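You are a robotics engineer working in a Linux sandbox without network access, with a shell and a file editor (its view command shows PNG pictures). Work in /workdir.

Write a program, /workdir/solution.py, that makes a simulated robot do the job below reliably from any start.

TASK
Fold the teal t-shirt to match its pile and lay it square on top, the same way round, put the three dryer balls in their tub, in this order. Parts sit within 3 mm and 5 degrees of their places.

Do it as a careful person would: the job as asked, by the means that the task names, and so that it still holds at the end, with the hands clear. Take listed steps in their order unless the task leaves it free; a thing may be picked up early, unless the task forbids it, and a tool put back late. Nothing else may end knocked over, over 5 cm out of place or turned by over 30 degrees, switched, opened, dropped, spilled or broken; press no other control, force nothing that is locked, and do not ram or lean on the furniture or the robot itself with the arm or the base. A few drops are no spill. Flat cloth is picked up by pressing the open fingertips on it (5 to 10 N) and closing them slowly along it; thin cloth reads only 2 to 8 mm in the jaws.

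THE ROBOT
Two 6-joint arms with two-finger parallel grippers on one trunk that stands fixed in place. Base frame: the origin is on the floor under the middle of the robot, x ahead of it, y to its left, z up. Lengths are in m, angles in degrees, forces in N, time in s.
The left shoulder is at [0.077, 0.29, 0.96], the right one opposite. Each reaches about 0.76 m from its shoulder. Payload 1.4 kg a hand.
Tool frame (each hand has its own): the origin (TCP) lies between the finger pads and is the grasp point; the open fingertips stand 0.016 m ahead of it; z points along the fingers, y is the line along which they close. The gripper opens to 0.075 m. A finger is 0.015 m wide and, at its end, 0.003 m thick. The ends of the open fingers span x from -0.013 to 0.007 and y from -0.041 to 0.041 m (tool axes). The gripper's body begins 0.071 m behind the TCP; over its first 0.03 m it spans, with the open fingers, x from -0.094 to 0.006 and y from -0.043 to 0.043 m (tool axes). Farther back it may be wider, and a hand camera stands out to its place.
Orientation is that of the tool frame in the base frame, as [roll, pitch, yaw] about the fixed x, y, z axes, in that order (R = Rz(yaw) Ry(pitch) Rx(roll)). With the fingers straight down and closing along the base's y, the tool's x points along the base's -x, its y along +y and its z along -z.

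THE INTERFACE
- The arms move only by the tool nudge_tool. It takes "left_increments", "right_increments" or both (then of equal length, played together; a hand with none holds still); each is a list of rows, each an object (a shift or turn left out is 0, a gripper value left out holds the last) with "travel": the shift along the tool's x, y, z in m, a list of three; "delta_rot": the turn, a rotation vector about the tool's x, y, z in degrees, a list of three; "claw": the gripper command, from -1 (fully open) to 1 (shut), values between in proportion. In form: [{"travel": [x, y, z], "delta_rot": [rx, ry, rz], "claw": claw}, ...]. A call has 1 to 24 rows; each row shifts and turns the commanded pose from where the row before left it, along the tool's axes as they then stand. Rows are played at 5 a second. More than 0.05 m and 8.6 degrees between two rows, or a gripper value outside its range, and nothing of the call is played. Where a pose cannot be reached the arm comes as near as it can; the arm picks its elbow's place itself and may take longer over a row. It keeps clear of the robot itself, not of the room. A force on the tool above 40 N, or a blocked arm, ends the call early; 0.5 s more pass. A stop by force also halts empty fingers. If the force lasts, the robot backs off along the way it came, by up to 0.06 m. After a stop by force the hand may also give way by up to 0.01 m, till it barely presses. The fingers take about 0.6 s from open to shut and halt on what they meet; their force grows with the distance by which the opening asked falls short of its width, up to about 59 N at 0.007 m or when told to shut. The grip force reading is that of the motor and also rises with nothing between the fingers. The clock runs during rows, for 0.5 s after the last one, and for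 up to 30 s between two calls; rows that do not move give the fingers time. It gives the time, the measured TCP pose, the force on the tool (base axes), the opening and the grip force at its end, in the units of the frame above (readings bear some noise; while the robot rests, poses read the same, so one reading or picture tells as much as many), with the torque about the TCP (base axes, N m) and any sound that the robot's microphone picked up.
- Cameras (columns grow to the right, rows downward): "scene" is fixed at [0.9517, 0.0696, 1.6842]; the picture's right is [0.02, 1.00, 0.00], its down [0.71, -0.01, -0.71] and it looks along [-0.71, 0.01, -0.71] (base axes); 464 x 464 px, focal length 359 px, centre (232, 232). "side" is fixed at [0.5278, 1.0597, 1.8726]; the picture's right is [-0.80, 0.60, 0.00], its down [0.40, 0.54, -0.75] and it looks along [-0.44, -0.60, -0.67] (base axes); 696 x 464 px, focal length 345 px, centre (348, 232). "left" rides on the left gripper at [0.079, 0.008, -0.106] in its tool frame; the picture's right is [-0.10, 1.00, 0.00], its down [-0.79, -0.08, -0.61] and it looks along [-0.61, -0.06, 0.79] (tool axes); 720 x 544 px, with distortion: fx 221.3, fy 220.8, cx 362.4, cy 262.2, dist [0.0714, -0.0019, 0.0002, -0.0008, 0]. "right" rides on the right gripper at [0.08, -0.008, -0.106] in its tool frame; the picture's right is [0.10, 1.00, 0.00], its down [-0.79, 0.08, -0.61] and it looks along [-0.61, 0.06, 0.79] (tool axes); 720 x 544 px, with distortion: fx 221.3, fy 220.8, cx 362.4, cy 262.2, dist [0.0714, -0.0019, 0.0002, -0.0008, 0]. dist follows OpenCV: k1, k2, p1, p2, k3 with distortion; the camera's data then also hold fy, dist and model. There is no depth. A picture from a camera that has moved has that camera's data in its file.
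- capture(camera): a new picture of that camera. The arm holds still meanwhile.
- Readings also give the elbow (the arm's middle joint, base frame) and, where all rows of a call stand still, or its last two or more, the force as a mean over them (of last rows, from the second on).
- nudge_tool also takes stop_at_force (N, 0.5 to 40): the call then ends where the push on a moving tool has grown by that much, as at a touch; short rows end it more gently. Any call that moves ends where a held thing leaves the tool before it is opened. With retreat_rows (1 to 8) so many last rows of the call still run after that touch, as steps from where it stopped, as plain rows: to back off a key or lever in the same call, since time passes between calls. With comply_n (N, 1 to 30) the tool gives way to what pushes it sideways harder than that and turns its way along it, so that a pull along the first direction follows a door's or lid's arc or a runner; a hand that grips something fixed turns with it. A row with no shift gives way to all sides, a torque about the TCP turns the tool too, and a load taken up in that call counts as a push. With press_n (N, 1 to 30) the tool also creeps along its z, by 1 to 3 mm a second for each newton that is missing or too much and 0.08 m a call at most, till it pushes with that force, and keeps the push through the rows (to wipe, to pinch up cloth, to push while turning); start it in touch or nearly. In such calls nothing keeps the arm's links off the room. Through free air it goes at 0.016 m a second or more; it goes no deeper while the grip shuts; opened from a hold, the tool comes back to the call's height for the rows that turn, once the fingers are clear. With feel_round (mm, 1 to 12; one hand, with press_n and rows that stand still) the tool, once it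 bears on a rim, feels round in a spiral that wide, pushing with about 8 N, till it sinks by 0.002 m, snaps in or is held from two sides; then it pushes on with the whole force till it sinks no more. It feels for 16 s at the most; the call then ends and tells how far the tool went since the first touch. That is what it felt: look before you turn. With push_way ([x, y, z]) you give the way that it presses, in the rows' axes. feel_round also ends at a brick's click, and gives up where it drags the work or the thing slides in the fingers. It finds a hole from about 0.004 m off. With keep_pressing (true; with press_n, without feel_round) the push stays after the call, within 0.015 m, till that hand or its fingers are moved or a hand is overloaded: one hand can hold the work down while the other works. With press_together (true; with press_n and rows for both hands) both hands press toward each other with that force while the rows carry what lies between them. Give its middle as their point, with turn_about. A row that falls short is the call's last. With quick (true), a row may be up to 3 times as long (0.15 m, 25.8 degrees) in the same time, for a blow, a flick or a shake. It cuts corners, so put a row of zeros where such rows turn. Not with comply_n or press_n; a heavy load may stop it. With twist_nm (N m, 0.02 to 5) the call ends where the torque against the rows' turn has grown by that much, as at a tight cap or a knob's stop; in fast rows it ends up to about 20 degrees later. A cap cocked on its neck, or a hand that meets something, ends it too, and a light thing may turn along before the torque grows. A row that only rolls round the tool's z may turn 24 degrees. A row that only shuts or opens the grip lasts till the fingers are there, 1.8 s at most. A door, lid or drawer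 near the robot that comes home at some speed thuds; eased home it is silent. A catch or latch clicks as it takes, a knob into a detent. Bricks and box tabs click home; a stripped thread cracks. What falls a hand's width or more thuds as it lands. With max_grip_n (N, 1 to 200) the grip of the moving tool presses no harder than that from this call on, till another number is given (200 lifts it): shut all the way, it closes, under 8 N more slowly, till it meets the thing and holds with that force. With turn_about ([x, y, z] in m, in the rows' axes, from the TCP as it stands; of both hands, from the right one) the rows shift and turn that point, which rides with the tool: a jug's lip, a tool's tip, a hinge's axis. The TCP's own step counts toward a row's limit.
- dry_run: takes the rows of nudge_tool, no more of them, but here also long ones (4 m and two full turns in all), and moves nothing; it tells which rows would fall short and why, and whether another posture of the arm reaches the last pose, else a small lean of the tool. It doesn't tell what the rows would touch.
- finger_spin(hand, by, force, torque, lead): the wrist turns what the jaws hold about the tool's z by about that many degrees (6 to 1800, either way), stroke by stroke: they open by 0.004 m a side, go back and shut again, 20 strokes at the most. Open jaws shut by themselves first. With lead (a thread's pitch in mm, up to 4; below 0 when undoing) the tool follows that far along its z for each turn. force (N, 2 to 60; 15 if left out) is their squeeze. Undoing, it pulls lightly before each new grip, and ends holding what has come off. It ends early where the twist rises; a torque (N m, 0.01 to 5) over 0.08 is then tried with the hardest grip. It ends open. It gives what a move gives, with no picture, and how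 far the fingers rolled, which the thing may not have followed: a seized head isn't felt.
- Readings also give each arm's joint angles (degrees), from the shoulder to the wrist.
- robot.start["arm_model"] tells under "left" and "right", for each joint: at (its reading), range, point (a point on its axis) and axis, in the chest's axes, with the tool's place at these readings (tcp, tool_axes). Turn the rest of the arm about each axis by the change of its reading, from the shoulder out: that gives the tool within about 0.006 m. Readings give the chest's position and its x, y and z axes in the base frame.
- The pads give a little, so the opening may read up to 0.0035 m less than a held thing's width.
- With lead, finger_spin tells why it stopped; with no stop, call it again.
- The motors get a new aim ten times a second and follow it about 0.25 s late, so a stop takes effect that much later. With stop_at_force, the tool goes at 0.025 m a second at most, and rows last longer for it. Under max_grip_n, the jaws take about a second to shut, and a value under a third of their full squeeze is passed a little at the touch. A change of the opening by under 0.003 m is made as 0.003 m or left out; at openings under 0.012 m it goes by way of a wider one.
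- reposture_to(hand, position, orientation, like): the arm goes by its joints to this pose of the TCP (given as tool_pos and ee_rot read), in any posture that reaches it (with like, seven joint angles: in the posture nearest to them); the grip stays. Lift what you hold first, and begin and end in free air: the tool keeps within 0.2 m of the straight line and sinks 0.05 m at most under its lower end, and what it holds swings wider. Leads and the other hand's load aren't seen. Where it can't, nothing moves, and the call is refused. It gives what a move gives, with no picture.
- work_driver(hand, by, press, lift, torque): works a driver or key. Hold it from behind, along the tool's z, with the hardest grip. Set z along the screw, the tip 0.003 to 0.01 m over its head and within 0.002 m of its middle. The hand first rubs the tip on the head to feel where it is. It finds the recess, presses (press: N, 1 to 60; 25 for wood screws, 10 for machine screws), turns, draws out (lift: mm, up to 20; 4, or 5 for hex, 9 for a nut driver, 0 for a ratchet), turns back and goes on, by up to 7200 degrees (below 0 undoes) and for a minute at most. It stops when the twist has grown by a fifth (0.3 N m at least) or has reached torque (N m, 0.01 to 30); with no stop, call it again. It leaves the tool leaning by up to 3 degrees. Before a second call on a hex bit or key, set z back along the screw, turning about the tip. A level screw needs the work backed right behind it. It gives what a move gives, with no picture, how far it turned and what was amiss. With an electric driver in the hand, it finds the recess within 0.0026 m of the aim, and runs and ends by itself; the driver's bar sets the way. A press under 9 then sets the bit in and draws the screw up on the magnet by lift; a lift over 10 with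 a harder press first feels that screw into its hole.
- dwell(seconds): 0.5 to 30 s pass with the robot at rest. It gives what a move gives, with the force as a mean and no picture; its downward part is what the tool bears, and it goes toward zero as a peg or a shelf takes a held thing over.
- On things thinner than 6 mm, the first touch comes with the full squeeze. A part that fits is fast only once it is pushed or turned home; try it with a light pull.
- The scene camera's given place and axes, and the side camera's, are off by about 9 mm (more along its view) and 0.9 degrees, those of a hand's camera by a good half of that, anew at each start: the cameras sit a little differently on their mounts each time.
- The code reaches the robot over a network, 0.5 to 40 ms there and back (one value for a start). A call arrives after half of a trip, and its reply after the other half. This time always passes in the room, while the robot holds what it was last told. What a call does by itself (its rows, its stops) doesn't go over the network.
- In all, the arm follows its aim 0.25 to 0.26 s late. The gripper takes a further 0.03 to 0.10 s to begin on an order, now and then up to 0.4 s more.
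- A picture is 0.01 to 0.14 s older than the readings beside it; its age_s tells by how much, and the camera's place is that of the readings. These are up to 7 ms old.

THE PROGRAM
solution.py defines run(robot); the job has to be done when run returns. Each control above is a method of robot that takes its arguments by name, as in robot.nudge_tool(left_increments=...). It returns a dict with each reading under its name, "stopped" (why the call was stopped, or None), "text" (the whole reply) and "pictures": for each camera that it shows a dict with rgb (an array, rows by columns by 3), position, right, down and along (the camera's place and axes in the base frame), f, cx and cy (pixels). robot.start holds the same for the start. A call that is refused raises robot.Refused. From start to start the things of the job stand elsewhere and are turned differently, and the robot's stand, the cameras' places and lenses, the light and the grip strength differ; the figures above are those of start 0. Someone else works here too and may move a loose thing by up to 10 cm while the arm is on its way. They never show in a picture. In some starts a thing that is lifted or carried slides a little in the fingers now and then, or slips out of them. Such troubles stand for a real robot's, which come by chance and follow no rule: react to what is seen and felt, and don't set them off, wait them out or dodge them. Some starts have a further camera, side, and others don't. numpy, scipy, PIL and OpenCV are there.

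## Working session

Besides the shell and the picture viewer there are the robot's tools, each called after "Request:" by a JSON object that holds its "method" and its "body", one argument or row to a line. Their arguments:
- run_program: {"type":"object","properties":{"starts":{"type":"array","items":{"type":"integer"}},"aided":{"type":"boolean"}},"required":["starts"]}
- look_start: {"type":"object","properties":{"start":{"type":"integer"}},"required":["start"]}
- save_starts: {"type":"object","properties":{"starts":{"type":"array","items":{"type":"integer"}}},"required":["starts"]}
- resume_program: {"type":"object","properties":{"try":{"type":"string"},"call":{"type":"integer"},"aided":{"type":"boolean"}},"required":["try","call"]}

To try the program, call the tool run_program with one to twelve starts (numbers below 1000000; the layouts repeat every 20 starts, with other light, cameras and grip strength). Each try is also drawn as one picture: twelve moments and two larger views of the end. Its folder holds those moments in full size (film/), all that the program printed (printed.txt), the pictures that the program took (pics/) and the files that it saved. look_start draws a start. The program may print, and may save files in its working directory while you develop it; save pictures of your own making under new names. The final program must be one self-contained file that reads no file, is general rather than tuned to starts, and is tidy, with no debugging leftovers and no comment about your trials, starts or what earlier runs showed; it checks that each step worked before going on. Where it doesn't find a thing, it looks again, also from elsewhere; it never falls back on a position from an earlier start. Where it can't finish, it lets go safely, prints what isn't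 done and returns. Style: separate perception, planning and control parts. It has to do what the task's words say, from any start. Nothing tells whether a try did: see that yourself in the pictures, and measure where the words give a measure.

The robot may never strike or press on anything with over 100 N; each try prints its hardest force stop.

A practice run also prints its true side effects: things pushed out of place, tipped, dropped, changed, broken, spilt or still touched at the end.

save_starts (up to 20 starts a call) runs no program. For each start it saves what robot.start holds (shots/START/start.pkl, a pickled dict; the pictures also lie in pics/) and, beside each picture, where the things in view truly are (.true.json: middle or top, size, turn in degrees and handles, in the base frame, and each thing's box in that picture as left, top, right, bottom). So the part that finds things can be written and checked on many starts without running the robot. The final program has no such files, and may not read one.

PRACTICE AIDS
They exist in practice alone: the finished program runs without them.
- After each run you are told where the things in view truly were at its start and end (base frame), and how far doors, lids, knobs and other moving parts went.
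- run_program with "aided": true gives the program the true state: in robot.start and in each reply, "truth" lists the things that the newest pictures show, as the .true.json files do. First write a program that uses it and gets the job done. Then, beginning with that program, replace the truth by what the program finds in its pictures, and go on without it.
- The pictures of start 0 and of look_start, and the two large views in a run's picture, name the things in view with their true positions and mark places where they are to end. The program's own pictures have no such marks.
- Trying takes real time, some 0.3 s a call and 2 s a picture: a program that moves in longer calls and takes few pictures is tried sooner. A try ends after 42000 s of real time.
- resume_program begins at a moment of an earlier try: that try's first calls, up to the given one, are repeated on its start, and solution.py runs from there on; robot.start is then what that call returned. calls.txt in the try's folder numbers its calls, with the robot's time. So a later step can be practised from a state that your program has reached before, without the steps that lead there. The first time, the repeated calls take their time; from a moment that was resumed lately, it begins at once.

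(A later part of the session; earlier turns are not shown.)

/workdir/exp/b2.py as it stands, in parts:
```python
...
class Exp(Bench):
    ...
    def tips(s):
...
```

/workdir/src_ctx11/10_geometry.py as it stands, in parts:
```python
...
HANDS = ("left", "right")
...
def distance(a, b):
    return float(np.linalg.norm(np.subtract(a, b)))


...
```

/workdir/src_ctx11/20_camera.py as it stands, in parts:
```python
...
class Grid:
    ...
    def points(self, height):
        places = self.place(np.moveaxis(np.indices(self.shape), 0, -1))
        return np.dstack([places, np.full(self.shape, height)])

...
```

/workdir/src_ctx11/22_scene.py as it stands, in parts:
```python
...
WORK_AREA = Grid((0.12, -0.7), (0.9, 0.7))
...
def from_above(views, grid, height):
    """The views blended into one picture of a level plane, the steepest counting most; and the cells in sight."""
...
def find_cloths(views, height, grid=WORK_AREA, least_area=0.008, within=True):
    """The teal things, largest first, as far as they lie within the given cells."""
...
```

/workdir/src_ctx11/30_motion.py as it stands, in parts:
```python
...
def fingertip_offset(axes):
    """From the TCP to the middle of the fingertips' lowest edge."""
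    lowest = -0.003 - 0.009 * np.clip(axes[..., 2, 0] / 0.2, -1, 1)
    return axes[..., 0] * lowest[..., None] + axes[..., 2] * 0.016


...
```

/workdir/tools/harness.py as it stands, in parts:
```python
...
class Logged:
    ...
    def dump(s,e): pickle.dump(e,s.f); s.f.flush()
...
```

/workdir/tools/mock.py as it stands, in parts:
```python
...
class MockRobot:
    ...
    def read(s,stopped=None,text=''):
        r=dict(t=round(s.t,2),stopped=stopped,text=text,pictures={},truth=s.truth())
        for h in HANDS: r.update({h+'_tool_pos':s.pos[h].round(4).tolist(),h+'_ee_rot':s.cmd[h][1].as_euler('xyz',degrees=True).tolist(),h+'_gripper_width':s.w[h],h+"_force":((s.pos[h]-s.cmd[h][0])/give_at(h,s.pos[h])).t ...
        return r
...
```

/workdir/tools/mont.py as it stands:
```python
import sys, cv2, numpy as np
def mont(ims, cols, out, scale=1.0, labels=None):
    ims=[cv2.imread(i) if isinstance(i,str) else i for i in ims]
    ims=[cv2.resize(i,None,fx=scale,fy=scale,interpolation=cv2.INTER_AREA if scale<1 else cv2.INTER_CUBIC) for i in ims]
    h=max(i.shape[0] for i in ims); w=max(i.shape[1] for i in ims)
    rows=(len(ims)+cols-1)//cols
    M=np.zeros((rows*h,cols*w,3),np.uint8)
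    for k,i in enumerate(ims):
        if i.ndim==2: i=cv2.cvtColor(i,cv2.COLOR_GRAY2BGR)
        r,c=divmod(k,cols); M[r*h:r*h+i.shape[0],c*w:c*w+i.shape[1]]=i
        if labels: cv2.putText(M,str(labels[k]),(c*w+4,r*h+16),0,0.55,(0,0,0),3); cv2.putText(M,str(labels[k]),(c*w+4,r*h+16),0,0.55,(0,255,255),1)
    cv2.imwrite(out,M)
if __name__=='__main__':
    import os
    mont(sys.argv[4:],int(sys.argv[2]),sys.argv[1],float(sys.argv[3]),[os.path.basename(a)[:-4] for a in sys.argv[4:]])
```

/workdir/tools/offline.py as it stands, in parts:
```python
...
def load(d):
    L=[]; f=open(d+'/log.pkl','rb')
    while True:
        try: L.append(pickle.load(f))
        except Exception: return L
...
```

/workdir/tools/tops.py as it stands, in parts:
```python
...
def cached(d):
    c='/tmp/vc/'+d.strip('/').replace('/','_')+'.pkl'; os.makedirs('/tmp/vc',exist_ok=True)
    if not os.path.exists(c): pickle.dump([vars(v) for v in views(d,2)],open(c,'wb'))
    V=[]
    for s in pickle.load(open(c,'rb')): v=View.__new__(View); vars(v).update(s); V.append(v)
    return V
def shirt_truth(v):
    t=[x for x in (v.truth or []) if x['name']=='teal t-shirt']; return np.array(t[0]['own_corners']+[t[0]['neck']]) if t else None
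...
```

View /workdir/view/a.png

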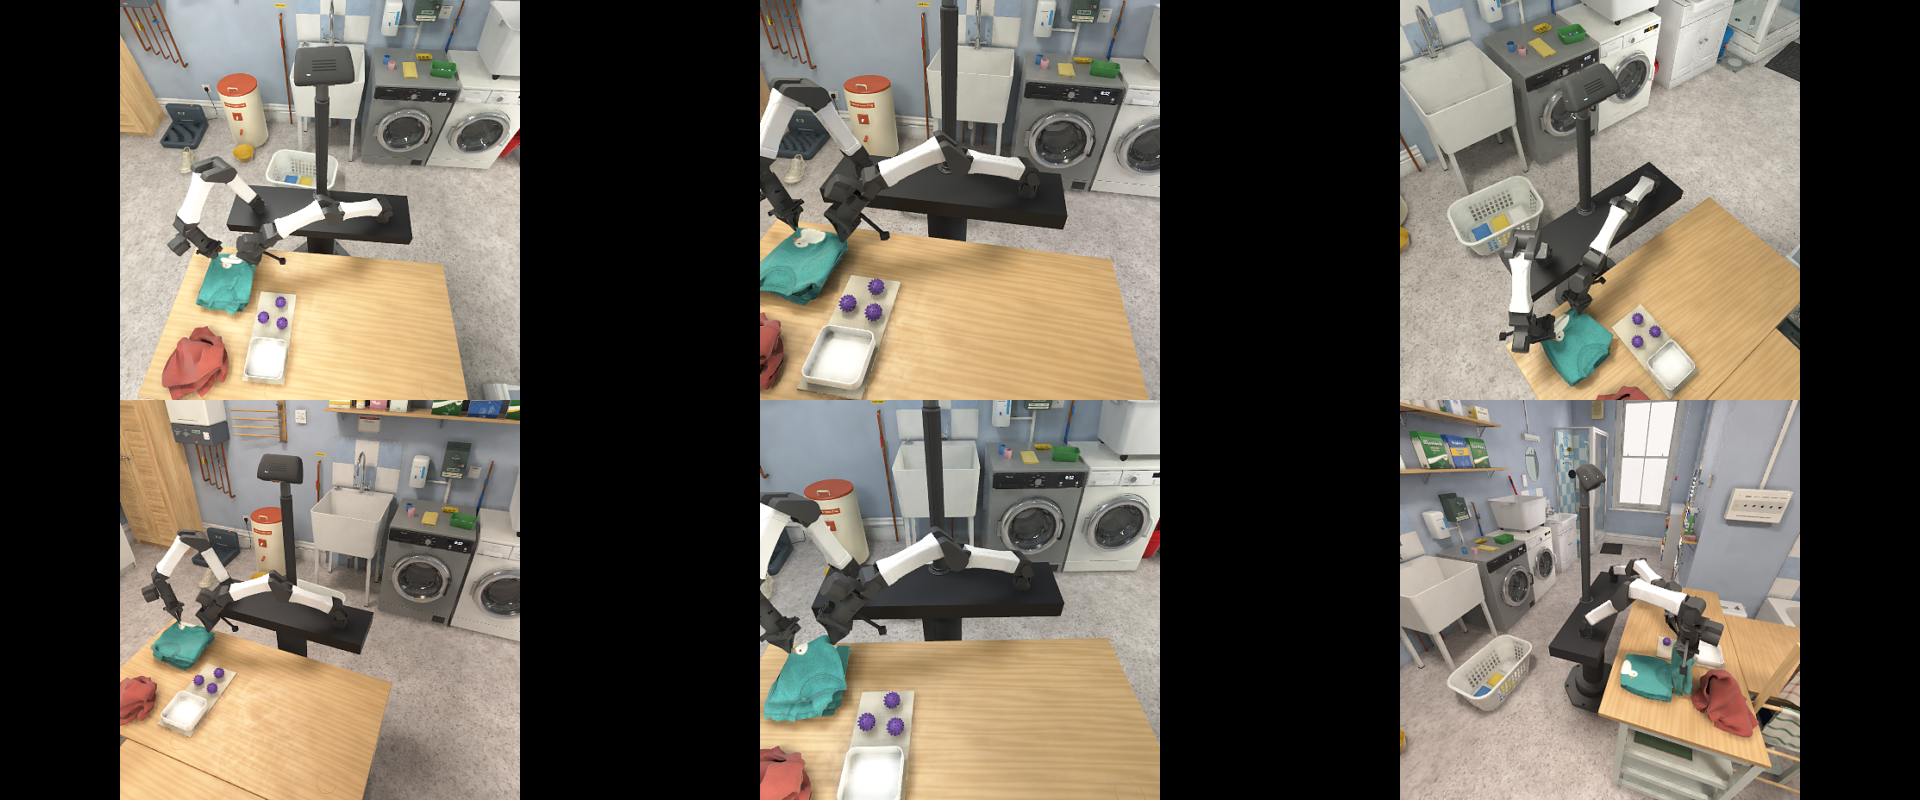

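```bash
cd /workdir && python tools/tops.py view/a.png 7 0.75 open_up,spread_out,measure runs/020_start{80,84,85,86,90}; for n in 80 84 85 86 90; do echo "--- $n"; grep -E "spread |hung|PRINT|held" runs/020_start$n/notes.txt | cut -c1-260 | sed -E 's/\(\[\[.*//' | head -22; done
```

```text
--- 80
31 t=26   held {'left': [0.341, 0.262]} [(0.002, 3, 52)] 
48 t=44   held {'left': [0.327, 0.038]} [(0.0026, 0, -22)] 
64 t=60   held {'left': [0.376, 0.08]} [(0.0026, 1, -15)] 
76 t=73   held {'right': [0.334, 0.074]} [(0.0026, 7, -15)] 
90 t=80   hung [0.36, 0.56, 0.34, 0.355, 0.09] [0.528, {'right': -6.047, 'left': -6.558}] 
106 t=95   spread Spread(ov 0.860 dbl 1 o [-0.006, 0.231] hd -47 shr 0.87) print 36.4
120 t=112   held {'left': [0.587, 0.558], 'right': [0.59, 0.018]} [(0.0038, 35, 29), (0.0026, 40, 15)] 
132 t=118   hung [0.36, 0.56, 0.34, 0.355, 0.09] [0.559, {'right': 14.743, 'left': 28.111}] 
148 t=133   spread Spread(ov 0.850 dbl 1 o [0.054, 0.188] hd -140 shr 0.94) print 53.8
157 t=142   held {'left': [0.538, 0.54], 'right': [0.302, 0.256]} [(0.0026, 22, 22), (0.002, 37, 81)] 
165 t=146   hung [0.412, 0.39, 0.31, 0.455, 0.09] [0.393, {'right': 124.265, 'left': 64.555}] 
181 t=162   spread Spread(ov 0.913 dbl 1 o [0.018, 0.408] hd 179 shr 0.98) print 0.0
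181 t=162 PRINT starting over: the shirt would come to lie front up
188 t=170   held {'left': [0.298, 0.085]} [(0.0023, 2, -45)] 
200 t=183   held {'right': [0.49, 0.072]} [(0.0026, 29, 23)] 
212 t=189   hung [0.36, 0.56, 0.34, 0.355, 0.09] [0.516, {'right': 12.015, 'left': -56.186}] 
228 t=204   spread Spread(ov 0.785 dbl 1 o [0.003, 0.214] hd 58 shr 1.02) print 0.0
238 t=214   held {'left': [0.347, 0.204], 'right': [0.58, 0.028]} [(0.0023, 1, -60), (0.002, 43, 45)] 
248 t=219   hung [0.43, 0.33, 0.31, 0.455, 0.09] [0.31, {'right': -13.46, 'left': -118.504}] 
264 t=236   spread Spread(ov 0.837 dbl 0 o [0.009, 0.015] hd 0 shr 1.00) print 50.0
264 t=236 PRINT starting over: the shirt would come to lie front up
271 t=244   held {'left': [0.589, 0.027]} [(0.002, 36, -7)] 
--- 84
32 t=26   held {'left': [0.345, 0.249]} [(0.0015, 8, 52)] 
49 t=44   held {'left': [0.333, -0.01]} [(0.003, 5, -22)] 
62 t=58   held {'right': [0.456, 0.056]} [(0.003, 20, 8)] 
78 t=66   hung [0.36, 0.56, 0.34, 0.355, 0.09] [0.556, {'left': -28.758, 'right': 1.745}] 
94 t=81   spread Spread(ov 0.876 dbl 1 o [0.016, 0.197] hd 56 shr 0.92) print 0.0
105 t=91   held {'left': [0.337, 0.22], 'right': [0.582, 0.022]} [(0.0023, 3, -68), (0.0027, 42, 7)] 
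119 t=97   hung [0.412, 0.39, 0.31, 0.455, 0.09] [0.372, {'left': -120.567, 'right': -45.614}] 
135 t=112   spread Spread(ov 0.874 dbl 1 o [0.004, 0.413] hd -5 shr 1.02) print 44.6
145 t=122   held {'left': [0.278, 0.37], 'right': [0.315, 0.055]} [(0.0027, 7, 45), (0.0019, 2, -225)] 
153 t=127   hung [0.47, 0.335, 0.27, 0.4, 0.012] [0.346, {'left': 38.051, 'right': -232.072}] 
169 t=142   spread Spread(ov 0.863 dbl 0 o [-0.02, 0.462] hd 185 shr 1.00) print 0.0
169 t=142   spread Spread(ov 0.886 dbl 0 o [0.003, -0.003] hd 5 shr 0.97) print 0.0
188 t=160   held {'left': [0.232, 0.349], 'right': [0.278, -0.007]} [(0.0034, 16, 0), (0.0023, 1, -23)] 
198 t=166   hung [0.412, 0.39, 0.31, 0.455, 0.09] [0.401, {'left': -6.821, 'right': -29.575}] 
214 t=181   spread Spread(ov 0.876 dbl 1 o [0.007, 0.356] hd 174 shr 0.98) print 0.0
223 t=190   held {'left': [0.38, 0.43], 'right': [0.352, 0.113]} [(0.0027, 7, 45), (0.0027, 4, -225)] 
229 t=194   hung [0.47, 0.335, 0.27, 0.4, 0.012] [0.336, {'left': 50.195, 'right': -219.716}] 
245 t=209   spread Spread(ov 0.902 dbl 0 o [-0.008, 0.468] hd 182 shr 0.99) print 0.0
253 t=217   held {'left': [0.246, 0.396]} [(0.0027, 11, 0)] 
275 t=235   held {'left': [0.611, 0.351]} [(0.0034, 25, -1)] 
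297 t=253   held {'left': [0.594, 0.042], 'right': [0.255, -0.013]} [(0.0019, 37, -8), (0.0027, 9, 0)] 
--- 85
30 t=25   held {'left': [0.45, 0.106]} [(0.002, 4, 0)] 
46 t=41   held {'left': [0.355, 0.018]} [(0.0022, 2, -22)] 
58 t=54   held {'right': [0.35, 0.018]} [(0.0022, 4, -15)] 
68 t=59   hung [0.36, 0.56, 0.34, 0.355, 0.09] [0.54, {'left': -15.3, 'right': -7.979}] 
84 t=73   spread Spread(ov 0.633 dbl 1 o [0.015, 0.218] hd 132 shr 0.85) print 0.0
84 t=73 PRINT starting over: the shirt does not come open
98 t=88   held {'left': [0.597, 0.001]} [(0.0018, 45, 0)] 
111 t=102   held {'right': [0.369, 0.008]} [(0.0022, 3, 0)] 
123 t=107   hung [0.36, 0.56, 0.34, 0.355, 0.09] [0.562, {'left': 4.941, 'right': 4.868}] 
139 t=122   spread Spread(ov 0.884 dbl 1 o [0.012, 0.224] hd -52 shr 0.98) print 0.0
153 t=135   held {'left': [0.527, 0.549], 'right': [0.351, 0.291]} [(0.0031, 21, 22), (0.0024, 47, 68)] 
171 t=144   hung [0.393, 0.45, 0.31, 0.455, 0.09] [0.402, {'left': 58.655, 'right': 104.175}] 
187 t=159   spread Spread(ov 0.851 dbl 1 o [0.037, 0.39] hd -3 shr 1.01) print 0.0
187 t=159 PRINT starting over: the shirt would come to lie front up
193 t=165   held {'left': [0.326, 0.099]} [(0.0026, 1, -38)] 
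205 t=178   held {'right': [0.367, 0.061]} [(0.0022, 5, 0)] 
221 t=185   hung [0.36, 0.56, 0.34, 0.355, 0.09] [0.557, {'left': -32.354, 'right': 5.602}] 
237 t=200   spread Spread(ov 0.553 dbl 1 o [-0.014, 0.208] hd 49 shr 0.85) print 0.0
237 t=200 PRINT starting over: the shirt does not come open
245 t=208   held {'left': [0.609, 0.004]} [(0.0022, 47, 8)] 
258 t=222   held {'right': [0.303, 0.012]} [(0.0022, 2, -7)] 
268 t=226   hung [0.36, 0.56, 0.34, 0.355, 0.09] [0.569, {'left': 20.488, 'right': 4.605}] 
--- 86
30 t=25   held {'left': [0.346, 0.261]} [(0.0022, 3, 53)] 
47 t=43   held {'left': [0.341, 0.017]} [(0.0022, 1, -22)] 
59 t=56   held {'right': [0.433, 0.035]} [(0.0037, 11, 8)] 
71 t=61   hung [0.36, 0.56, 0.34, 0.355, 0.09] [0.538, {'left': -24.826, 'right': 5.439}] 
87 t=75   spread Spread(ov 0.910 dbl 1 o [0.006, 0.207] hd 56 shr 0.98) print 0.0
97 t=84   held {'left': [0.34, 0.228], 'right': [0.574, 0.018]} [(0.0022, 2, -68), (0.0037, 40, 0)] 
107 t=89   hung [0.412, 0.39, 0.31, 0.455, 0.09] [0.348, {'left': -118.277, 'right': -50.434}] 
123 t=104   spread Spread(ov 0.813 dbl 1 o [0.034, 0.391] hd -13 shr 0.99) print 41.4
127 t=109 PRINT starting over: the shirt does not come open
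141 t=120   held {'left': [0.301, 0.36]} [(0.0022, 1, 52)] 
155 t=134   held {'right': [0.317, 0.049]} [(0.0022, 5, -22)] 
167 t=140   hung [0.36, 0.56, 0.34, 0.355, 0.09] [0.534, {'left': 63.105, 'right': -11.595}] 
183 t=154   spread Spread(ov 0.920 dbl 1 o [0.042, 0.208] hd 43 shr 0.92) print 0.0
193 t=163   held {'left': [0.331, 0.316], 'right': [0.573, 0.033]} [(0.0022, 3, -75), (0.0037, 45, -15)] 
201 t=168   hung [0.412, 0.39, 0.31, 0.455, 0.09] [0.399, {'left': -117.43, 'right': -57.716}] 
217 t=188   spread Spread(ov 0.904 dbl 1 o [0.031, 0.382] hd -8 shr 1.01) print 37.7
227 t=201   held {'left': [0.302, 0.402], 'right': [0.355, 0.091]} [(0.0022, 2, 52), (0.0041, 6, -225)] 
237 t=206   hung [0.47, 0.335, 0.27, 0.4, 0.012] [0.347, {'left': 42.966, 'right': -234.276}] 
253 t=222   spread Spread(ov 0.940 dbl 0 o [-0.008, 0.483] hd 182 shr 0.96) print 0.0
260 t=228   held {'left': [0.288, 0.433]} [(0.0022, 0, 0)] 
285 t=248   held {'left': [0.592, 0.034], 'right': [0.304, -0.06]} [(0.0022, 38, 0), (0.003, 0, 0)] 
--- 90
30 t=26   held {'left': [0.451, 0.106]} [(0.0019, 3, 0)] 
46 t=43   held {'left': [0.376, 0.025]} [(0.0029, 1, -8)] 
58 t=56   held {'right': [0.315, 0.042]} [(0.0025, 5, -23)] 
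70 t=62   hung [0.36, 0.56, 0.34, 0.355, 0.09] [0.562, {'right': -11.141, 'left': 3.974}] 
86 t=77   spread Spread(ov 0.929 dbl 1 o [0.029, 0.206] hd 41 shr 0.99) print 0.0
96 t=87   held {'left': [0.327, 0.283], 'right': [0.54, 0.046]} [(0.0024, 0, -75), (0.0022, 38, -8)] 
104 t=91   hung [0.43, 0.33, 0.31, 0.455, 0.09] [0.344, {'right': -49.479, 'left': -117.008}] 
120 t=108   spread Spread(ov 0.824 dbl 0 o [0.003, 0.02] hd -0 shr 1.01) print 50.4
120 t=108 PRINT starting over: the shirt would come to lie front up
128 t=117   held {'left': [0.6, 0.049]} [(0.0034, 37, 1)] 
145 t=134   held {'left': [0.312, 0.157]} [(0.0019, 0, -38)] 
157 t=148   held {'right': [0.39, 0.005]} [(0.0027, 5, 15)] 
167 t=153   hung [0.36, 0.56, 0.34, 0.355, 0.09] [0.569, {'right': 17.578, 'left': -35.075}] 
183 t=167   spread Spread(ov 0.907 dbl 1 o [0.039, 0.182] hd 36 shr 1.01) print 0.0
193 t=177   held {'left': [0.294, 0.342], 'right': [0.517, 0.025]} [(0.0027, 1, 83), (0.0022, 31, -15)] 
201 t=181   hung [0.412, 0.39, 0.31, 0.455, 0.09] [0.407, {'right': -50.996, 'left': 46.778}] 
217 t=197   spread Spread(ov 0.920 dbl 1 o [0.022, 0.392] hd 3 shr 1.02) print 49.6
227 t=207   held {'left': [0.32, 0.459], 'right': [0.313, 0.148]} [(0.0019, 2, 45), (0.0029, 7, -225)] 
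237 t=212   hung [0.47, 0.335, 0.27, 0.4, 0.012] [0.33, {'right': -222.227, 'left': 47.976}] 
253 t=229   spread Spread(ov 0.907 dbl 0 o [-0.01, 0.48] hd 182 shr 0.96) print 3.4
259 t=235   held {'left': [0.251, 0.411]} [(0.0022, 10, 0)] 
286 t=256   held {'left': [0.603, 0.049], 'right': [0.27, -0.006]} [(0.0022, 39, 0), (0.0032, 3, 15)] 
```

View /workdir/view/a.png

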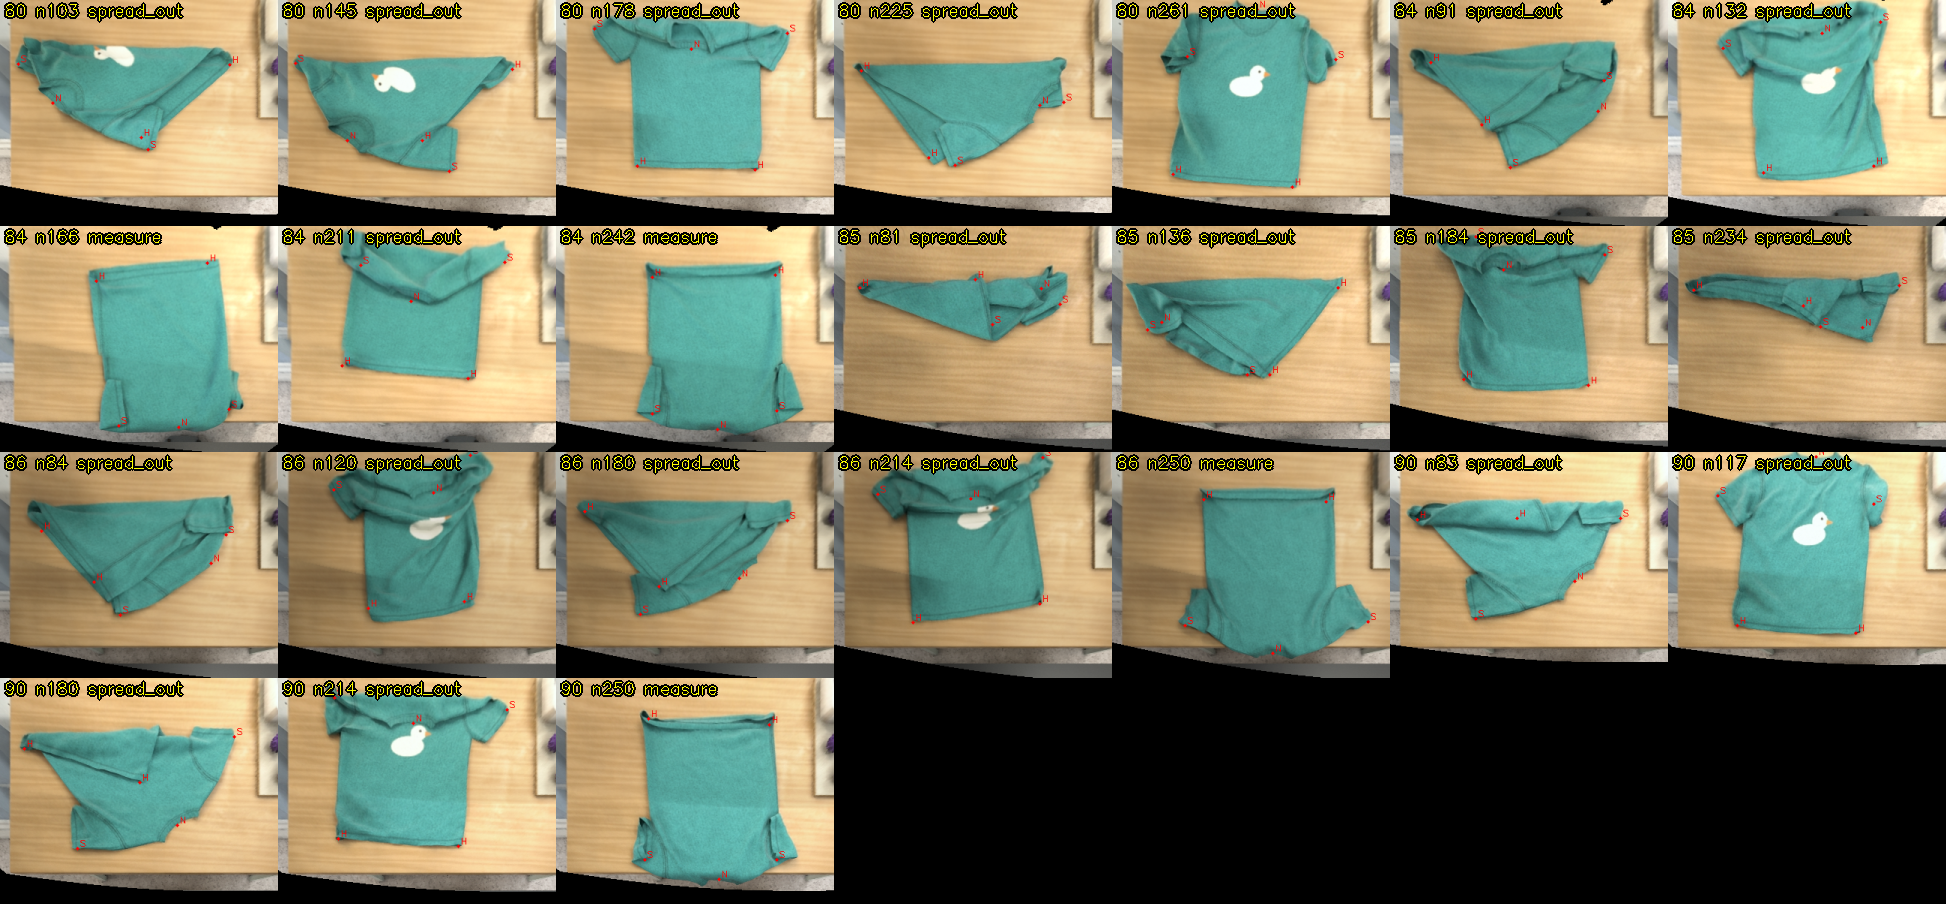

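```bash
cd /workdir && cat src/24_shirt.py; sed -n '/^class Cloth/,/^def find_table/p' src/22_scene.py | head -120; ls tools
```

```text
# ======================================================================================
# Perception: how the shirt lies
# ======================================================================================

# Half of a t-shirt's pattern: across from its middle line, and up from its hem.
HEM, ARMPIT, CUFF, SLEEVE_TIP = (0.178, 0.0), (0.171, 0.28), (0.211, 0.27), (0.266, 0.355)
SHOULDER_SEAM, NECK, NAPE = (0.149, 0.427), (0.06, 0.475), (0.02, 0.465)
HALF_PATTERN = np.array([HEM, ARMPIT, CUFF, SLEEVE_TIP, SHOULDER_SEAM, NECK, NAPE])
PATTERN = np.vstack([HALF_PATTERN, HALF_PATTERN[::-1] * (-1, 1)])
HEM_CORNERS = [np.array(HEM) * (side, 1) for side in (-1, 1)]
PATTERN_GRID = Grid((-0.4, -0.15), (0.4, 0.6), 0.003)


def signed_depth(grid, mask):
    """How far inside the mask each cell is; below 0 outside."""
    return (ndimage.distance_transform_edt(mask) - ndimage.distance_transform_edt(~mask)) * grid.step


PATTERN_DEPTH = signed_depth(PATTERN_GRID, PATTERN_GRID.paint(PATTERN))


def pattern_depth(points):
    return PATTERN_GRID.value(PATTERN_DEPTH, points)


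def shoulder_line(across):
    """The point of the pattern's upper outline that lies this far from its middle line."""
    corners = np.array([NAPE, NECK, SHOULDER_SEAM, SLEEVE_TIP])
    return np.array([across, np.interp(abs(across), *corners.T)])


@dataclass
class Lay:
    """How the shirt was put down: midway between the hands, how far apart they were, and where it trails from them."""
    middle: np.ndarray
    span: float
    trail: np.ndarray

    @property
    def axes(self):
        return np.column_stack([left_of(self.trail), self.trail])


@dataclass
class Spread:
    """The pattern laid over the cloth. If doubled, what was beyond the line between the hands has flopped over it."""
    lay: Lay
    origin: np.ndarray
    heading: float
    shrink: float
    doubled: bool
    overlap: float = 0.0

    @property
    def axes(self):
        return np.column_stack([way_of(self.heading), left_of(way_of(self.heading))])

    def place(self, points):
        local = (np.asarray(points) - self.origin) @ self.axes
        local[..., 1] = (np.abs(local[..., 1]) if self.doubled else local[..., 1]) * self.shrink
        return self.lay.middle + local @ self.lay.axes.T

    def depth(self, local):
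        """How far inside the laid pattern places are that are given in the axes of the lay."""
        ahead = pattern_depth(self.origin + local / (1, self.shrink) @ self.axes.T)
        if not self.doubled:
            return ahead
        behind = pattern_depth(self.origin + local / (1, -self.shrink) @ self.axes.T)
        return np.minimum(np.maximum(ahead, behind), local[..., 1] + 0.008)

    def way_at(self, point, way=(0.0, 1.0)):
        """Where a way on the pattern points on the table, at this point of the pattern."""
        return unit(self.place(point) - self.place(point - 0.01 * np.array(way)))

    def outline(self):
        """The rectangle of the body, its length pointing from the hem to the collar, if it lies in one layer."""
        hem, neck = self.place((0.0, 0.0)), self.place((0.0, NECK[1]))
        return Box((hem + neck) / 2, unit(neck - hem), distance(hem, neck), 2 * HEM[0], 0.0)

    def clearance(self, point):
        """How far a point of the pattern lies clear of the other layer. At the fold the two count as one."""
        local = (np.asarray(point) - self.origin) @ self.axes
        held = distance(np.abs(local), (self.lay.span / 2, 0)) < 0.05
        if not self.doubled or held or abs(local[1]) < 0.03:
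            return np.inf
        return -pattern_depth(self.origin + self.axes @ (local * (1, -1)))

    def lies_open(self):
        """Whether the body lies in one layer, along the way that the robot faces."""
        hem = self.place(HEM_CORNERS[0]) - self.place(HEM_CORNERS[1])
        return (self.overlap > 0.78 and self.outline().length > 0.25
                and np.linalg.norm(hem) > 1.8 * HEM[0] and abs(unit(hem)[1]) > 0.92)


def spread_guesses(lay):
    """The ways in which the pattern can be held by two points near its outline that are as far apart as the hands."""
    rim = Cloth(PATTERN_GRID, PATTERN_DEPTH > 0.018).rim[::4]
    for first in rim:
        apart = np.linalg.norm(rim - first, axis=1) - min(lay.span, 0.5)
        for second in rim[(apart > -0.025) & (apart < 0.04) & (rim[:, 0] + first[0] >= -0.01)]:
            for doubled in (True, False):
                yield Spread(lay, (first + second) / 2, heading_of(second - first), 0.95, doubled)


def find_spread(cloth, lay, guesses=None):
    """The way of laying the pattern over the cloth that fits its outline best."""
    def rate(spread, local, covered):
        inside = np.clip(0.5 + spread.depth(local) / 0.015, 0, 1)
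        weights = np.where(np.abs(local[:, 0]) > lay.span / 2 + 0.04, 0.5, 1.0)
        spread.overlap = (weights @ (inside * covered)) / (weights @ (inside + covered - inside * covered))
        return spread.overlap

    def probes(step):
        local = Grid((-0.36, -0.14), (0.36, 0.52), step).points(0)[..., :2].reshape(-1, 2)
        places = lay.middle + local @ lay.axes.T
        seen = cloth.grid.value(cloth.seen, places)
        return local[seen], cloth.grid.value(cloth.mask, places[seen]).astype(float)

    coarse, fine = probes(0.02), probes(0.008)
    results = []
    for best in sorted(guesses or spread_guesses(lay), key=lambda guess: -rate(guess, *coarse))[:8]:
        rate(best, *fine)
        for size in (2, 2, 1, 1, 1, 0.5, 0.5):
            for step in np.vstack([np.eye(4), -np.eye(4)]) * size * (0.005, 0.005, 1.5, 0.015):
                trial = Spread(lay, best.origin + step[:2], best.heading + step[2],
                               float(np.clip(best.shrink + step[3], 0.85, 1.02)), best.doubled)
                best = max(best, trial, key=lambda spread: spread.overlap or rate(spread, *fine))
        results.append(best)
    return max(results, key=lambda spread: spread.overlap)


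def find_flat(cloth):
    """The pattern laid over a shirt that lies in one layer, its collar toward the robot."""
    lay = Lay(cloth.places.mean(0) - (0.24, 0), 0.64, np.array([1.0, 0.0]))
    return find_spread(cloth, lay, [Spread(lay, np.array([0.0, up]), heading, 1.0, False)
                                    for up in np.arange(0.42, 0.52, 0.02) for heading in range(165, 196, 5)])


def find_body(cloth, spread):
    """The rectangle that the body would fill if it lay in one layer, its length pointing to the collar."""
    body = Box(spread.place((0.0, NECK[1])), spread.way_at(np.array([0.0, NECK[1]])), NECK[1], 2 * HEM[0], 0.0)
    along, across = body.local(cloth.places).T
    return replace(body, middle=body.place(np.quantile(along[np.abs(across) < 0.09], 0.998) + 0.002 - body.length / 2, 0))


def length_of(cloth, box):
    """How long the cloth is along the middle of a rectangle."""
    along, across = box.local(cloth.places).T
    return float(np.ptp(np.quantile(along[np.abs(across) < 0.075], [0.004, 0.996])))


def find_strip(cloth, body):
    """The rectangle of a shirt whose sides are folded in, its axis running from the hem to the collar."""
    places = cloth.places
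    along = body.local(places)[:, 0]
    low, high = np.quantile(along, [0.003, 0.997])
    way = unit(places[along > high - 0.15].mean(0) - places[along < low + 0.15].mean(0))
    strip = box_along(places, way, cloth.height)
    low, high = np.quantile(strip.local(places)[:, 0], [0.003, 0.997])
    return replace(strip, middle=strip.place((low + high) / 2, 0), length=high - low + 0.004)


def side_edge(cloth, body, side, low, high):
    """How far the points of the shirt's outline lie from the middle line, on one side and between two heights above the hem."""
    rim = cloth.rim
    rim = rim[cloth.grid.value(cloth.seen, rim + 0.008 * side * left_of(body.way))]
    along, across = body.local(rim).T
    up = along + body.length / 2
    return side * across[(up > low) & (up < high) & (side * across > 0.05)]


def shoulder_edge(cloth, body, side):
    """How far from the middle line the shirt ends beside the shoulder; None if that is not in sight."""
    edge = side_edge(cloth, body, side, 0.32, 0.42)
    return float(np.median(edge)) if len(edge) > 15 else None


def hem_edge(cloth, body, side):
    """How far from the middle line the shirt ends beside its hem."""
    low = body.length - length_of(cloth, body)
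    return float(np.quantile(np.r_[side_edge(cloth, body, side, low + 0.015, low + 0.08), 0.05], 0.7))


def find_shift(before, after, cells, reach):
    """How far the cloth in these cells seems shifted from one sighting to the next, and the share that still differs."""
    cells = cells & after.seen
    if cells.sum() < 400:
        return np.zeros(2), 0.0
    stride = 1 + cells.sum() // 1500
    places, covered = places_of(after.grid, cells)[::stride], after.mask[cells][::stride]
    shifts = Grid((-reach, -reach), (reach, reach)).points(0)[..., :2].reshape(-1, 2)
    misfits = np.array([(before.grid.value(before.mask, places - shift) != covered).mean() for shift in shifts])
    best = (misfits + 0.025 * (shifts ** 2).sum(1) / reach ** 2).argmin()
    return shifts[best], float(misfits[best])


def find_drift(before, after):
    """How far the shirt as a whole has shifted between two sightings, judged by the outline that is left unchanged."""
    band = morph(after.grid, after.mask, cv2.MORPH_GRADIENT, 0.008)
    return find_shift(before, after, band, 0.11)


def find_fold(before, close, body, side):
    """The shoulder_edge in a close sighting, taken relative to the parts of the outline that are as they were before."""
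    along, across = np.moveaxis(body.local(close.grid.points(0)), -1, 0)
    unchanged = morph(close.grid, close.mask, cv2.MORPH_GRADIENT, 0.012) & (along > 0) & (side * across < 0.08)
    shift = find_shift(before, close, unchanged, 0.03)[0]
    return shoulder_edge(close, replace(body, middle=body.middle + shift), side)
class Cloth:
    """A teal thing from above: the cells that it covers, those of its white print, the cells in sight, and its height."""
    grid: Grid
    mask: np.ndarray
    printed: np.ndarray = None
    seen: np.ndarray = None
    height: float = 0.0

    @property
    def places(self):
        return places_of(self.grid, self.mask)

    @property
    def area(self):
        return self.mask.sum() * self.grid.step ** 2

    @property
    def rim(self):
        contours = cv2.findContours(self.mask.astype(np.uint8), cv2.RETR_EXTERNAL, cv2.CHAIN_APPROX_NONE)[0]
        return self.grid.place(max(contours, key=len)[:, 0, ::-1])

    @property
    def shows_print(self):
        return self.printed.sum() * self.grid.step ** 2 > 0.0002

    def match(self, box):
        """The share of their joint area that both the cloth and the rectangle cover."""
        shape = self.grid.paint(box.corners())
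        return (self.mask & shape).sum() / (self.mask | shape).sum()


def blobs(grid, mask, least_area):
    """The connected parts of a mask, largest first."""
    _, labels, stats, _ = cv2.connectedComponentsWithStats(mask.astype(np.uint8))
    order = 1 + np.argsort(-stats[1:, cv2.CC_STAT_AREA])
    return [labels == index for index in order if stats[index, cv2.CC_STAT_AREA] * grid.step ** 2 > least_area]


def morph(grid, mask, operation, radius):
    return cv2.morphologyEx(mask.astype(np.uint8), operation, grid.disc(radius)) > 0


def places_of(grid, mask):
    return grid.place(np.argwhere(mask))


def hull_of(grid, mask):
    return grid.paint(cv2.convexHull(places_of(grid, mask).astype(np.float32))[:, 0])


def from_above(views, grid, height):
    """The views blended into one picture of a level plane, the steepest counting most; and the cells in sight."""
    points = grid.points(height)
    total, weights = np.zeros(points.shape), np.zeros(grid.shape)
    for view in views:
        rgb, shown = view.sample(points)
        steepness = (view.position[2] - height) / np.linalg.norm(points - view.position, axis=-1)
        weight = steepness ** 12 * np.minimum(ndimage.distance_transform_edt(shown) * grid.step, 0.03)
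        total += rgb * weight[..., None]
        weights += weight
    return (total / np.maximum(weights, 1e-30)[..., None]).astype(np.uint8), weights > 0


def find_height(views, grid, heights, test):
    """The height at which the views agree best about what passes a colour test."""
    def discord(height):
        samples = [view.sample(grid.points(height)) for view in views]
        shown = np.sum([shown for _, shown in samples], axis=0)
        passed = np.sum([test(rgb) & shown for rgb, shown in samples], axis=0)
        return (passed * (shown - passed)).sum() / max((passed * (shown - 1)).sum(), 1) if (passed > 1).any() else 1.0

    return float(min(heights, key=discord))


def box_along(places, way, height, trim=0.015):
    """The rectangle that places fill, its length along way; small bumps on its sides are left out."""
    axes = np.column_stack([way, left_of(way)])
    low, high = np.quantile(places @ axes, [trim, 1 - trim], axis=0)
    return Box(axes @ (low + high) / 2, np.asarray(way, float), *((high - low) / (1 - 2 * trim)), height)


def box_around(places, toward, height):
    """The smallest such rectangle whose length lies about along toward."""
    boxes = [box_along(places[::3], way_of(heading_of(toward) + turn), height) for turn in np.arange(-45.0, 45.0)]
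    return min(boxes, key=lambda box: box.length * box.width)


def find_table_height(views):
__pycache__
build.py
cache.sh
cam.py
dev.py
ed.py
fixed.py
harness.py
manh_test.py
manh_test2.py
manh_test3.py
mock.py
mockrun.py
mont.py
offline.py
packs.py
pinches.py
raw.py
seq.py
seq2.py
stacks.py
steps.sh
t_scene.py
tops.py
truepose.py
viewsearch.py
```

```bash
cd /workdir && python - <<'E'
exec(open('/workdir/tools/offline.py').read())
for e in load('runs/020_start86'):
    if 120<=e.get('n',0)<=131: print(e['n'],e['name'],e['stack'][-5:],e['text'][:300] if e['name']=='dry_run' else (e.get('left_tool_pos'),e.get('right_tool_pos')))
E
cat tools/offline.py; ls runs | cut -d_ -f1 | uniq -c | tr '\n' ' '; ls /tmp/vc | cut -d_ -f2 | uniq -c
```

```text
120 capture ['look_at_shirt', 'sight_shirt', 'find', 'look', 'shoot'] (None, None)
121 nudge_tool ['go', 'swing_to', 'move', 'send', 'call'] ([0.2486, 0.2185, 1.051], [0.2576, -0.3601, 1.0711])
122 dwell ['sight_shirt', 'find', 'look', 'shoot', 'settle'] ([0.2487, 0.2183, 1.0507], [0.2576, -0.3602, 1.071])
123 capture ['look_at_shirt', 'sight_shirt', 'find', 'look', 'shoot'] (None, None)
124 dry_run ['new', 'pinch', 'approach', 'choose_grip', 'can_go'] every row is in reach
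125 nudge_tool ['pinch', 'approach', 'move', 'send', 'call'] ([0.6399, 0.4839, 0.8302], [0.2575, -0.3602, 1.071])
126 dry_run ['new', 'pinch', 'approach', 'choose_grip', 'can_go'] every row is in reach
127 nudge_tool ['pinch', 'approach', 'move', 'send', 'call'] ([0.2956, 0.3593, 0.8279], [0.2575, -0.3602, 1.0709])
128 nudge_tool ['go', 'rise', 'move', 'send', 'call'] ([0.2947, 0.3595, 0.9365], [0.2575, -0.3602, 1.0709])
129 nudge_tool ['go', 'swing_to', 'move', 'send', 'call'] ([0.418, 0.2186, 1.0689], [0.2575, -0.3602, 1.0709])
130 dwell ['sight_shirt', 'find', 'look', 'shoot', 'settle'] ([0.4181, 0.2188, 1.0691], [0.2575, -0.3602, 1.0709])
131 capture ['open_up', 'sight_shirt', 'find', 'look', 'shoot'] (None, None)
"offline access to logged runs, with the current src"
import sys,glob,pickle,os,time; sys.path.insert(0,'/workdir/tools')
exec(compile(''.join(open(f).read() for f in sorted(glob.glob('/workdir/src/*.py'))),'src','exec'))
from mont import mont
np.set_printoptions(precision=3,suppress=True,linewidth=200)
def load(d):
    L=[]; f=open(d+'/log.pkl','rb')
    while True:
        try: L.append(pickle.load(f))
        except Exception: return L
def raw_views(d,hand=None):
    out=[]; last=None; F=iter(sorted([f for f in glob.glob(d+'/pics/*.png') if '/000_' not in f],key=lambda f:int(os.path.basename(f).split('_')[0])))
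    for e in load(d):
        if e['name']=='capture': f=next(F)
        if 'left_tool_pos' in e: last=e
        if e['name']=='capture' and e['args']['camera'] in HANDS and hand in(None,e['args']['camera']):
            h=e['args']['camera']; pic=dict(e['cam'],rgb=cv2.imread(f)[:,:,::-1])
            v=View(pic,np.array(last[h+'_tool_pos']),Rotation.from_euler('xyz',last[h+'_ee_rot'],degrees=True),last[h+'_gripper_width']); v.hand=h; v.n=e['n']; v.stack=e['stack']; v.truth=e.get('truth'); out.append(v)
    return out
def views(d,ncal=4):
    eyes=Eyes(None,None); V=raw_views(d)
    for h in HANDS:
        W=[v for v in V if v.hand==h]; eyes.calibrate(h,W[:ncal])
        for v in W[ncal:]:
            v.correct(eyes.mount_error[h],find_tilt(v,Rotation.from_rotvec(eyes.arm_swing(h,v).apply(eyes.usual_tilt[h])),4.0))
    return V
def show(rgb): return np.ascontiguousarray(rgb[::-1,::-1,::-1] if rgb.ndim==3 else (rgb[::-1,::-1]*255).astype(np.uint8))

def views005(st):
    d=f'/workdir/runs/005_start{st}/'; eyes=Eyes(None,None); V=[]
    for e in pickle.load(open(d+'log.pkl','rb')):
        if e['name']=='capture' and e['args']['camera'] in HANDS:
            h=e['args']['camera']; r=e['read']; v=View(dict(e['cam'],rgb=cv2.imread(d+e['file'])[:,:,::-1]),np.array(r[h+'_tool_pos']),Rotation.from_euler('xyz',r[h+'_ee_rot'],degrees=True),r[h+'_gripper_width']); v.hand=h; v.note=e['note']; V.append(v)
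    for h in HANDS:
        W=[v for v in V if v.hand==h]; eyes.calibrate(h,W[:5])
        for v in W[5:]: v.correct(eyes.mount_error[h],find_tilt(v,Rotation.from_rotvec(eyes.arm_swing(h,v).apply(eyes.usual_tilt[h])),4.0))
    return V
      1 002       1 003      12 005       6 006       2 007      12 008      12 009      12 010       1 011       1 012      12 013       1 014      12 015      12 016       1 017       1 018       1 019      12 020      12 009
     12 010
     12 013
     12 015
     12 016
     12 020
```

```bash
cd /workdir && cat > tools/mkset.py <<'E'
"mkset.py NNN..: sightings after every lay -> /tmp/lays.pkl"
__name__='x'
exec(open('/workdir/tools/tops.py').read())
import re
S=[]
for b in sys.argv[1:]:
  for d in sorted(glob.glob(f'runs/{b}_*')):
    L=load(d); V=cached(d); notes=open(d+'/notes.txt').read().split('\n')
    hung=[(int(l.split()[0]),eval(l.split('hung ')[1].split('] ')[0]+']')) for l in notes if ' hung [' in l]
    for n,laying in hung:
        M=[e for e in L if e.get('n',0)>n and e['name']=='nudge_tool']
        k=next((i for i,e in enumerate(M) if 'let_go' in e['stack']),None)
        if not k or 'lay_out' not in M[k]['stack']: continue
        e=M[k-1]; tips=[np.array(e[h+'_tool_pos'])+fingertip_offset(Rotation.from_euler('xyz',e[h+'_ee_rot'],degrees=True).as_matrix()) for h in HANDS]
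        W=[v for v in V if v.n>e['n'] and v.hand=='left' and 'find' in v.stack][:2]
        if len(W)<2: continue
        within=(WORK_AREA.points(0)[...,1]>-0.24)&(WORK_AREA.points(0)[...,0]>0.222)&(WORK_AREA.points(0)[...,1]<0.595)
        C=find_cloths(W,0.744,within=within)
        if not C: continue
        S.append(dict(tag=f'{b}/{d.split("start")[1]}/{W[0].n}',kind='tips' if laying[0]==0.36 and laying[1]>0.5 else 'hem' if laying[0]==0.47 else 'sleeves',laying=laying,
            lay=((tips[0]+tips[1])[:2]/2+(0.025,0),distance(tips[0][:2],tips[1][:2])+0.01),cloth=dict(mask=C[0].mask,printed=C[0].printed,seen=C[0].seen,height=0.744),truth=shirt_truth(W[1]),rgb=from_above(W,WORK_AREA,0.744)[0]))
pickle.dump(S,open('/tmp/lays.pkl','wb')); print(len(S),[sum(s['kind']==k for s in S) for k in ('tips','sleeves','hem')])
E
OMP_NUM_THREADS=1 python tools/mkset.py 015 016 020; sed -n '/^def find_cloths/,/^def [a-z_]*(/p' src/22_scene.py | head -40
```

```text
155 [66, 53, 36]
def find_cloths(views, height, grid=WORK_AREA, least_area=0.008, within=True):
    """The teal things, largest first, as far as they lie within the given cells."""
    rgb, seen = from_above(views, grid, height)
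    seen = seen & within
    dyed = morph(grid, morph(grid, is_teal(rgb) & seen, cv2.MORPH_CLOSE, 0.002), cv2.MORPH_OPEN, 0.002)
    white = morph(grid, is_white(rgb) & seen, cv2.MORPH_OPEN, 0.004)
    patches = blobs(grid, white, 0.00015)
    printed = np.zeros(grid.shape, bool)
    for patch in patches:
        rim = morph(grid, patch, cv2.MORPH_DILATE, 0.008) & ~morph(grid, patch, cv2.MORPH_DILATE, 0.004) & seen
        if rim.any() and dyed[rim].mean() > 0.4 and patch.sum() * grid.step ** 2 < 0.012:
            printed |= patch
    joined = dyed | morph(grid, dyed | printed, cv2.MORPH_CLOSE, 0.006) & morph(grid, printed, cv2.MORPH_DILATE, 0.008)
    return [Cloth(grid, ndimage.binary_fill_holes(part), printed & part, seen, height)
            for part in blobs(grid, joined, least_area)]


def find_pile(views, height):
```

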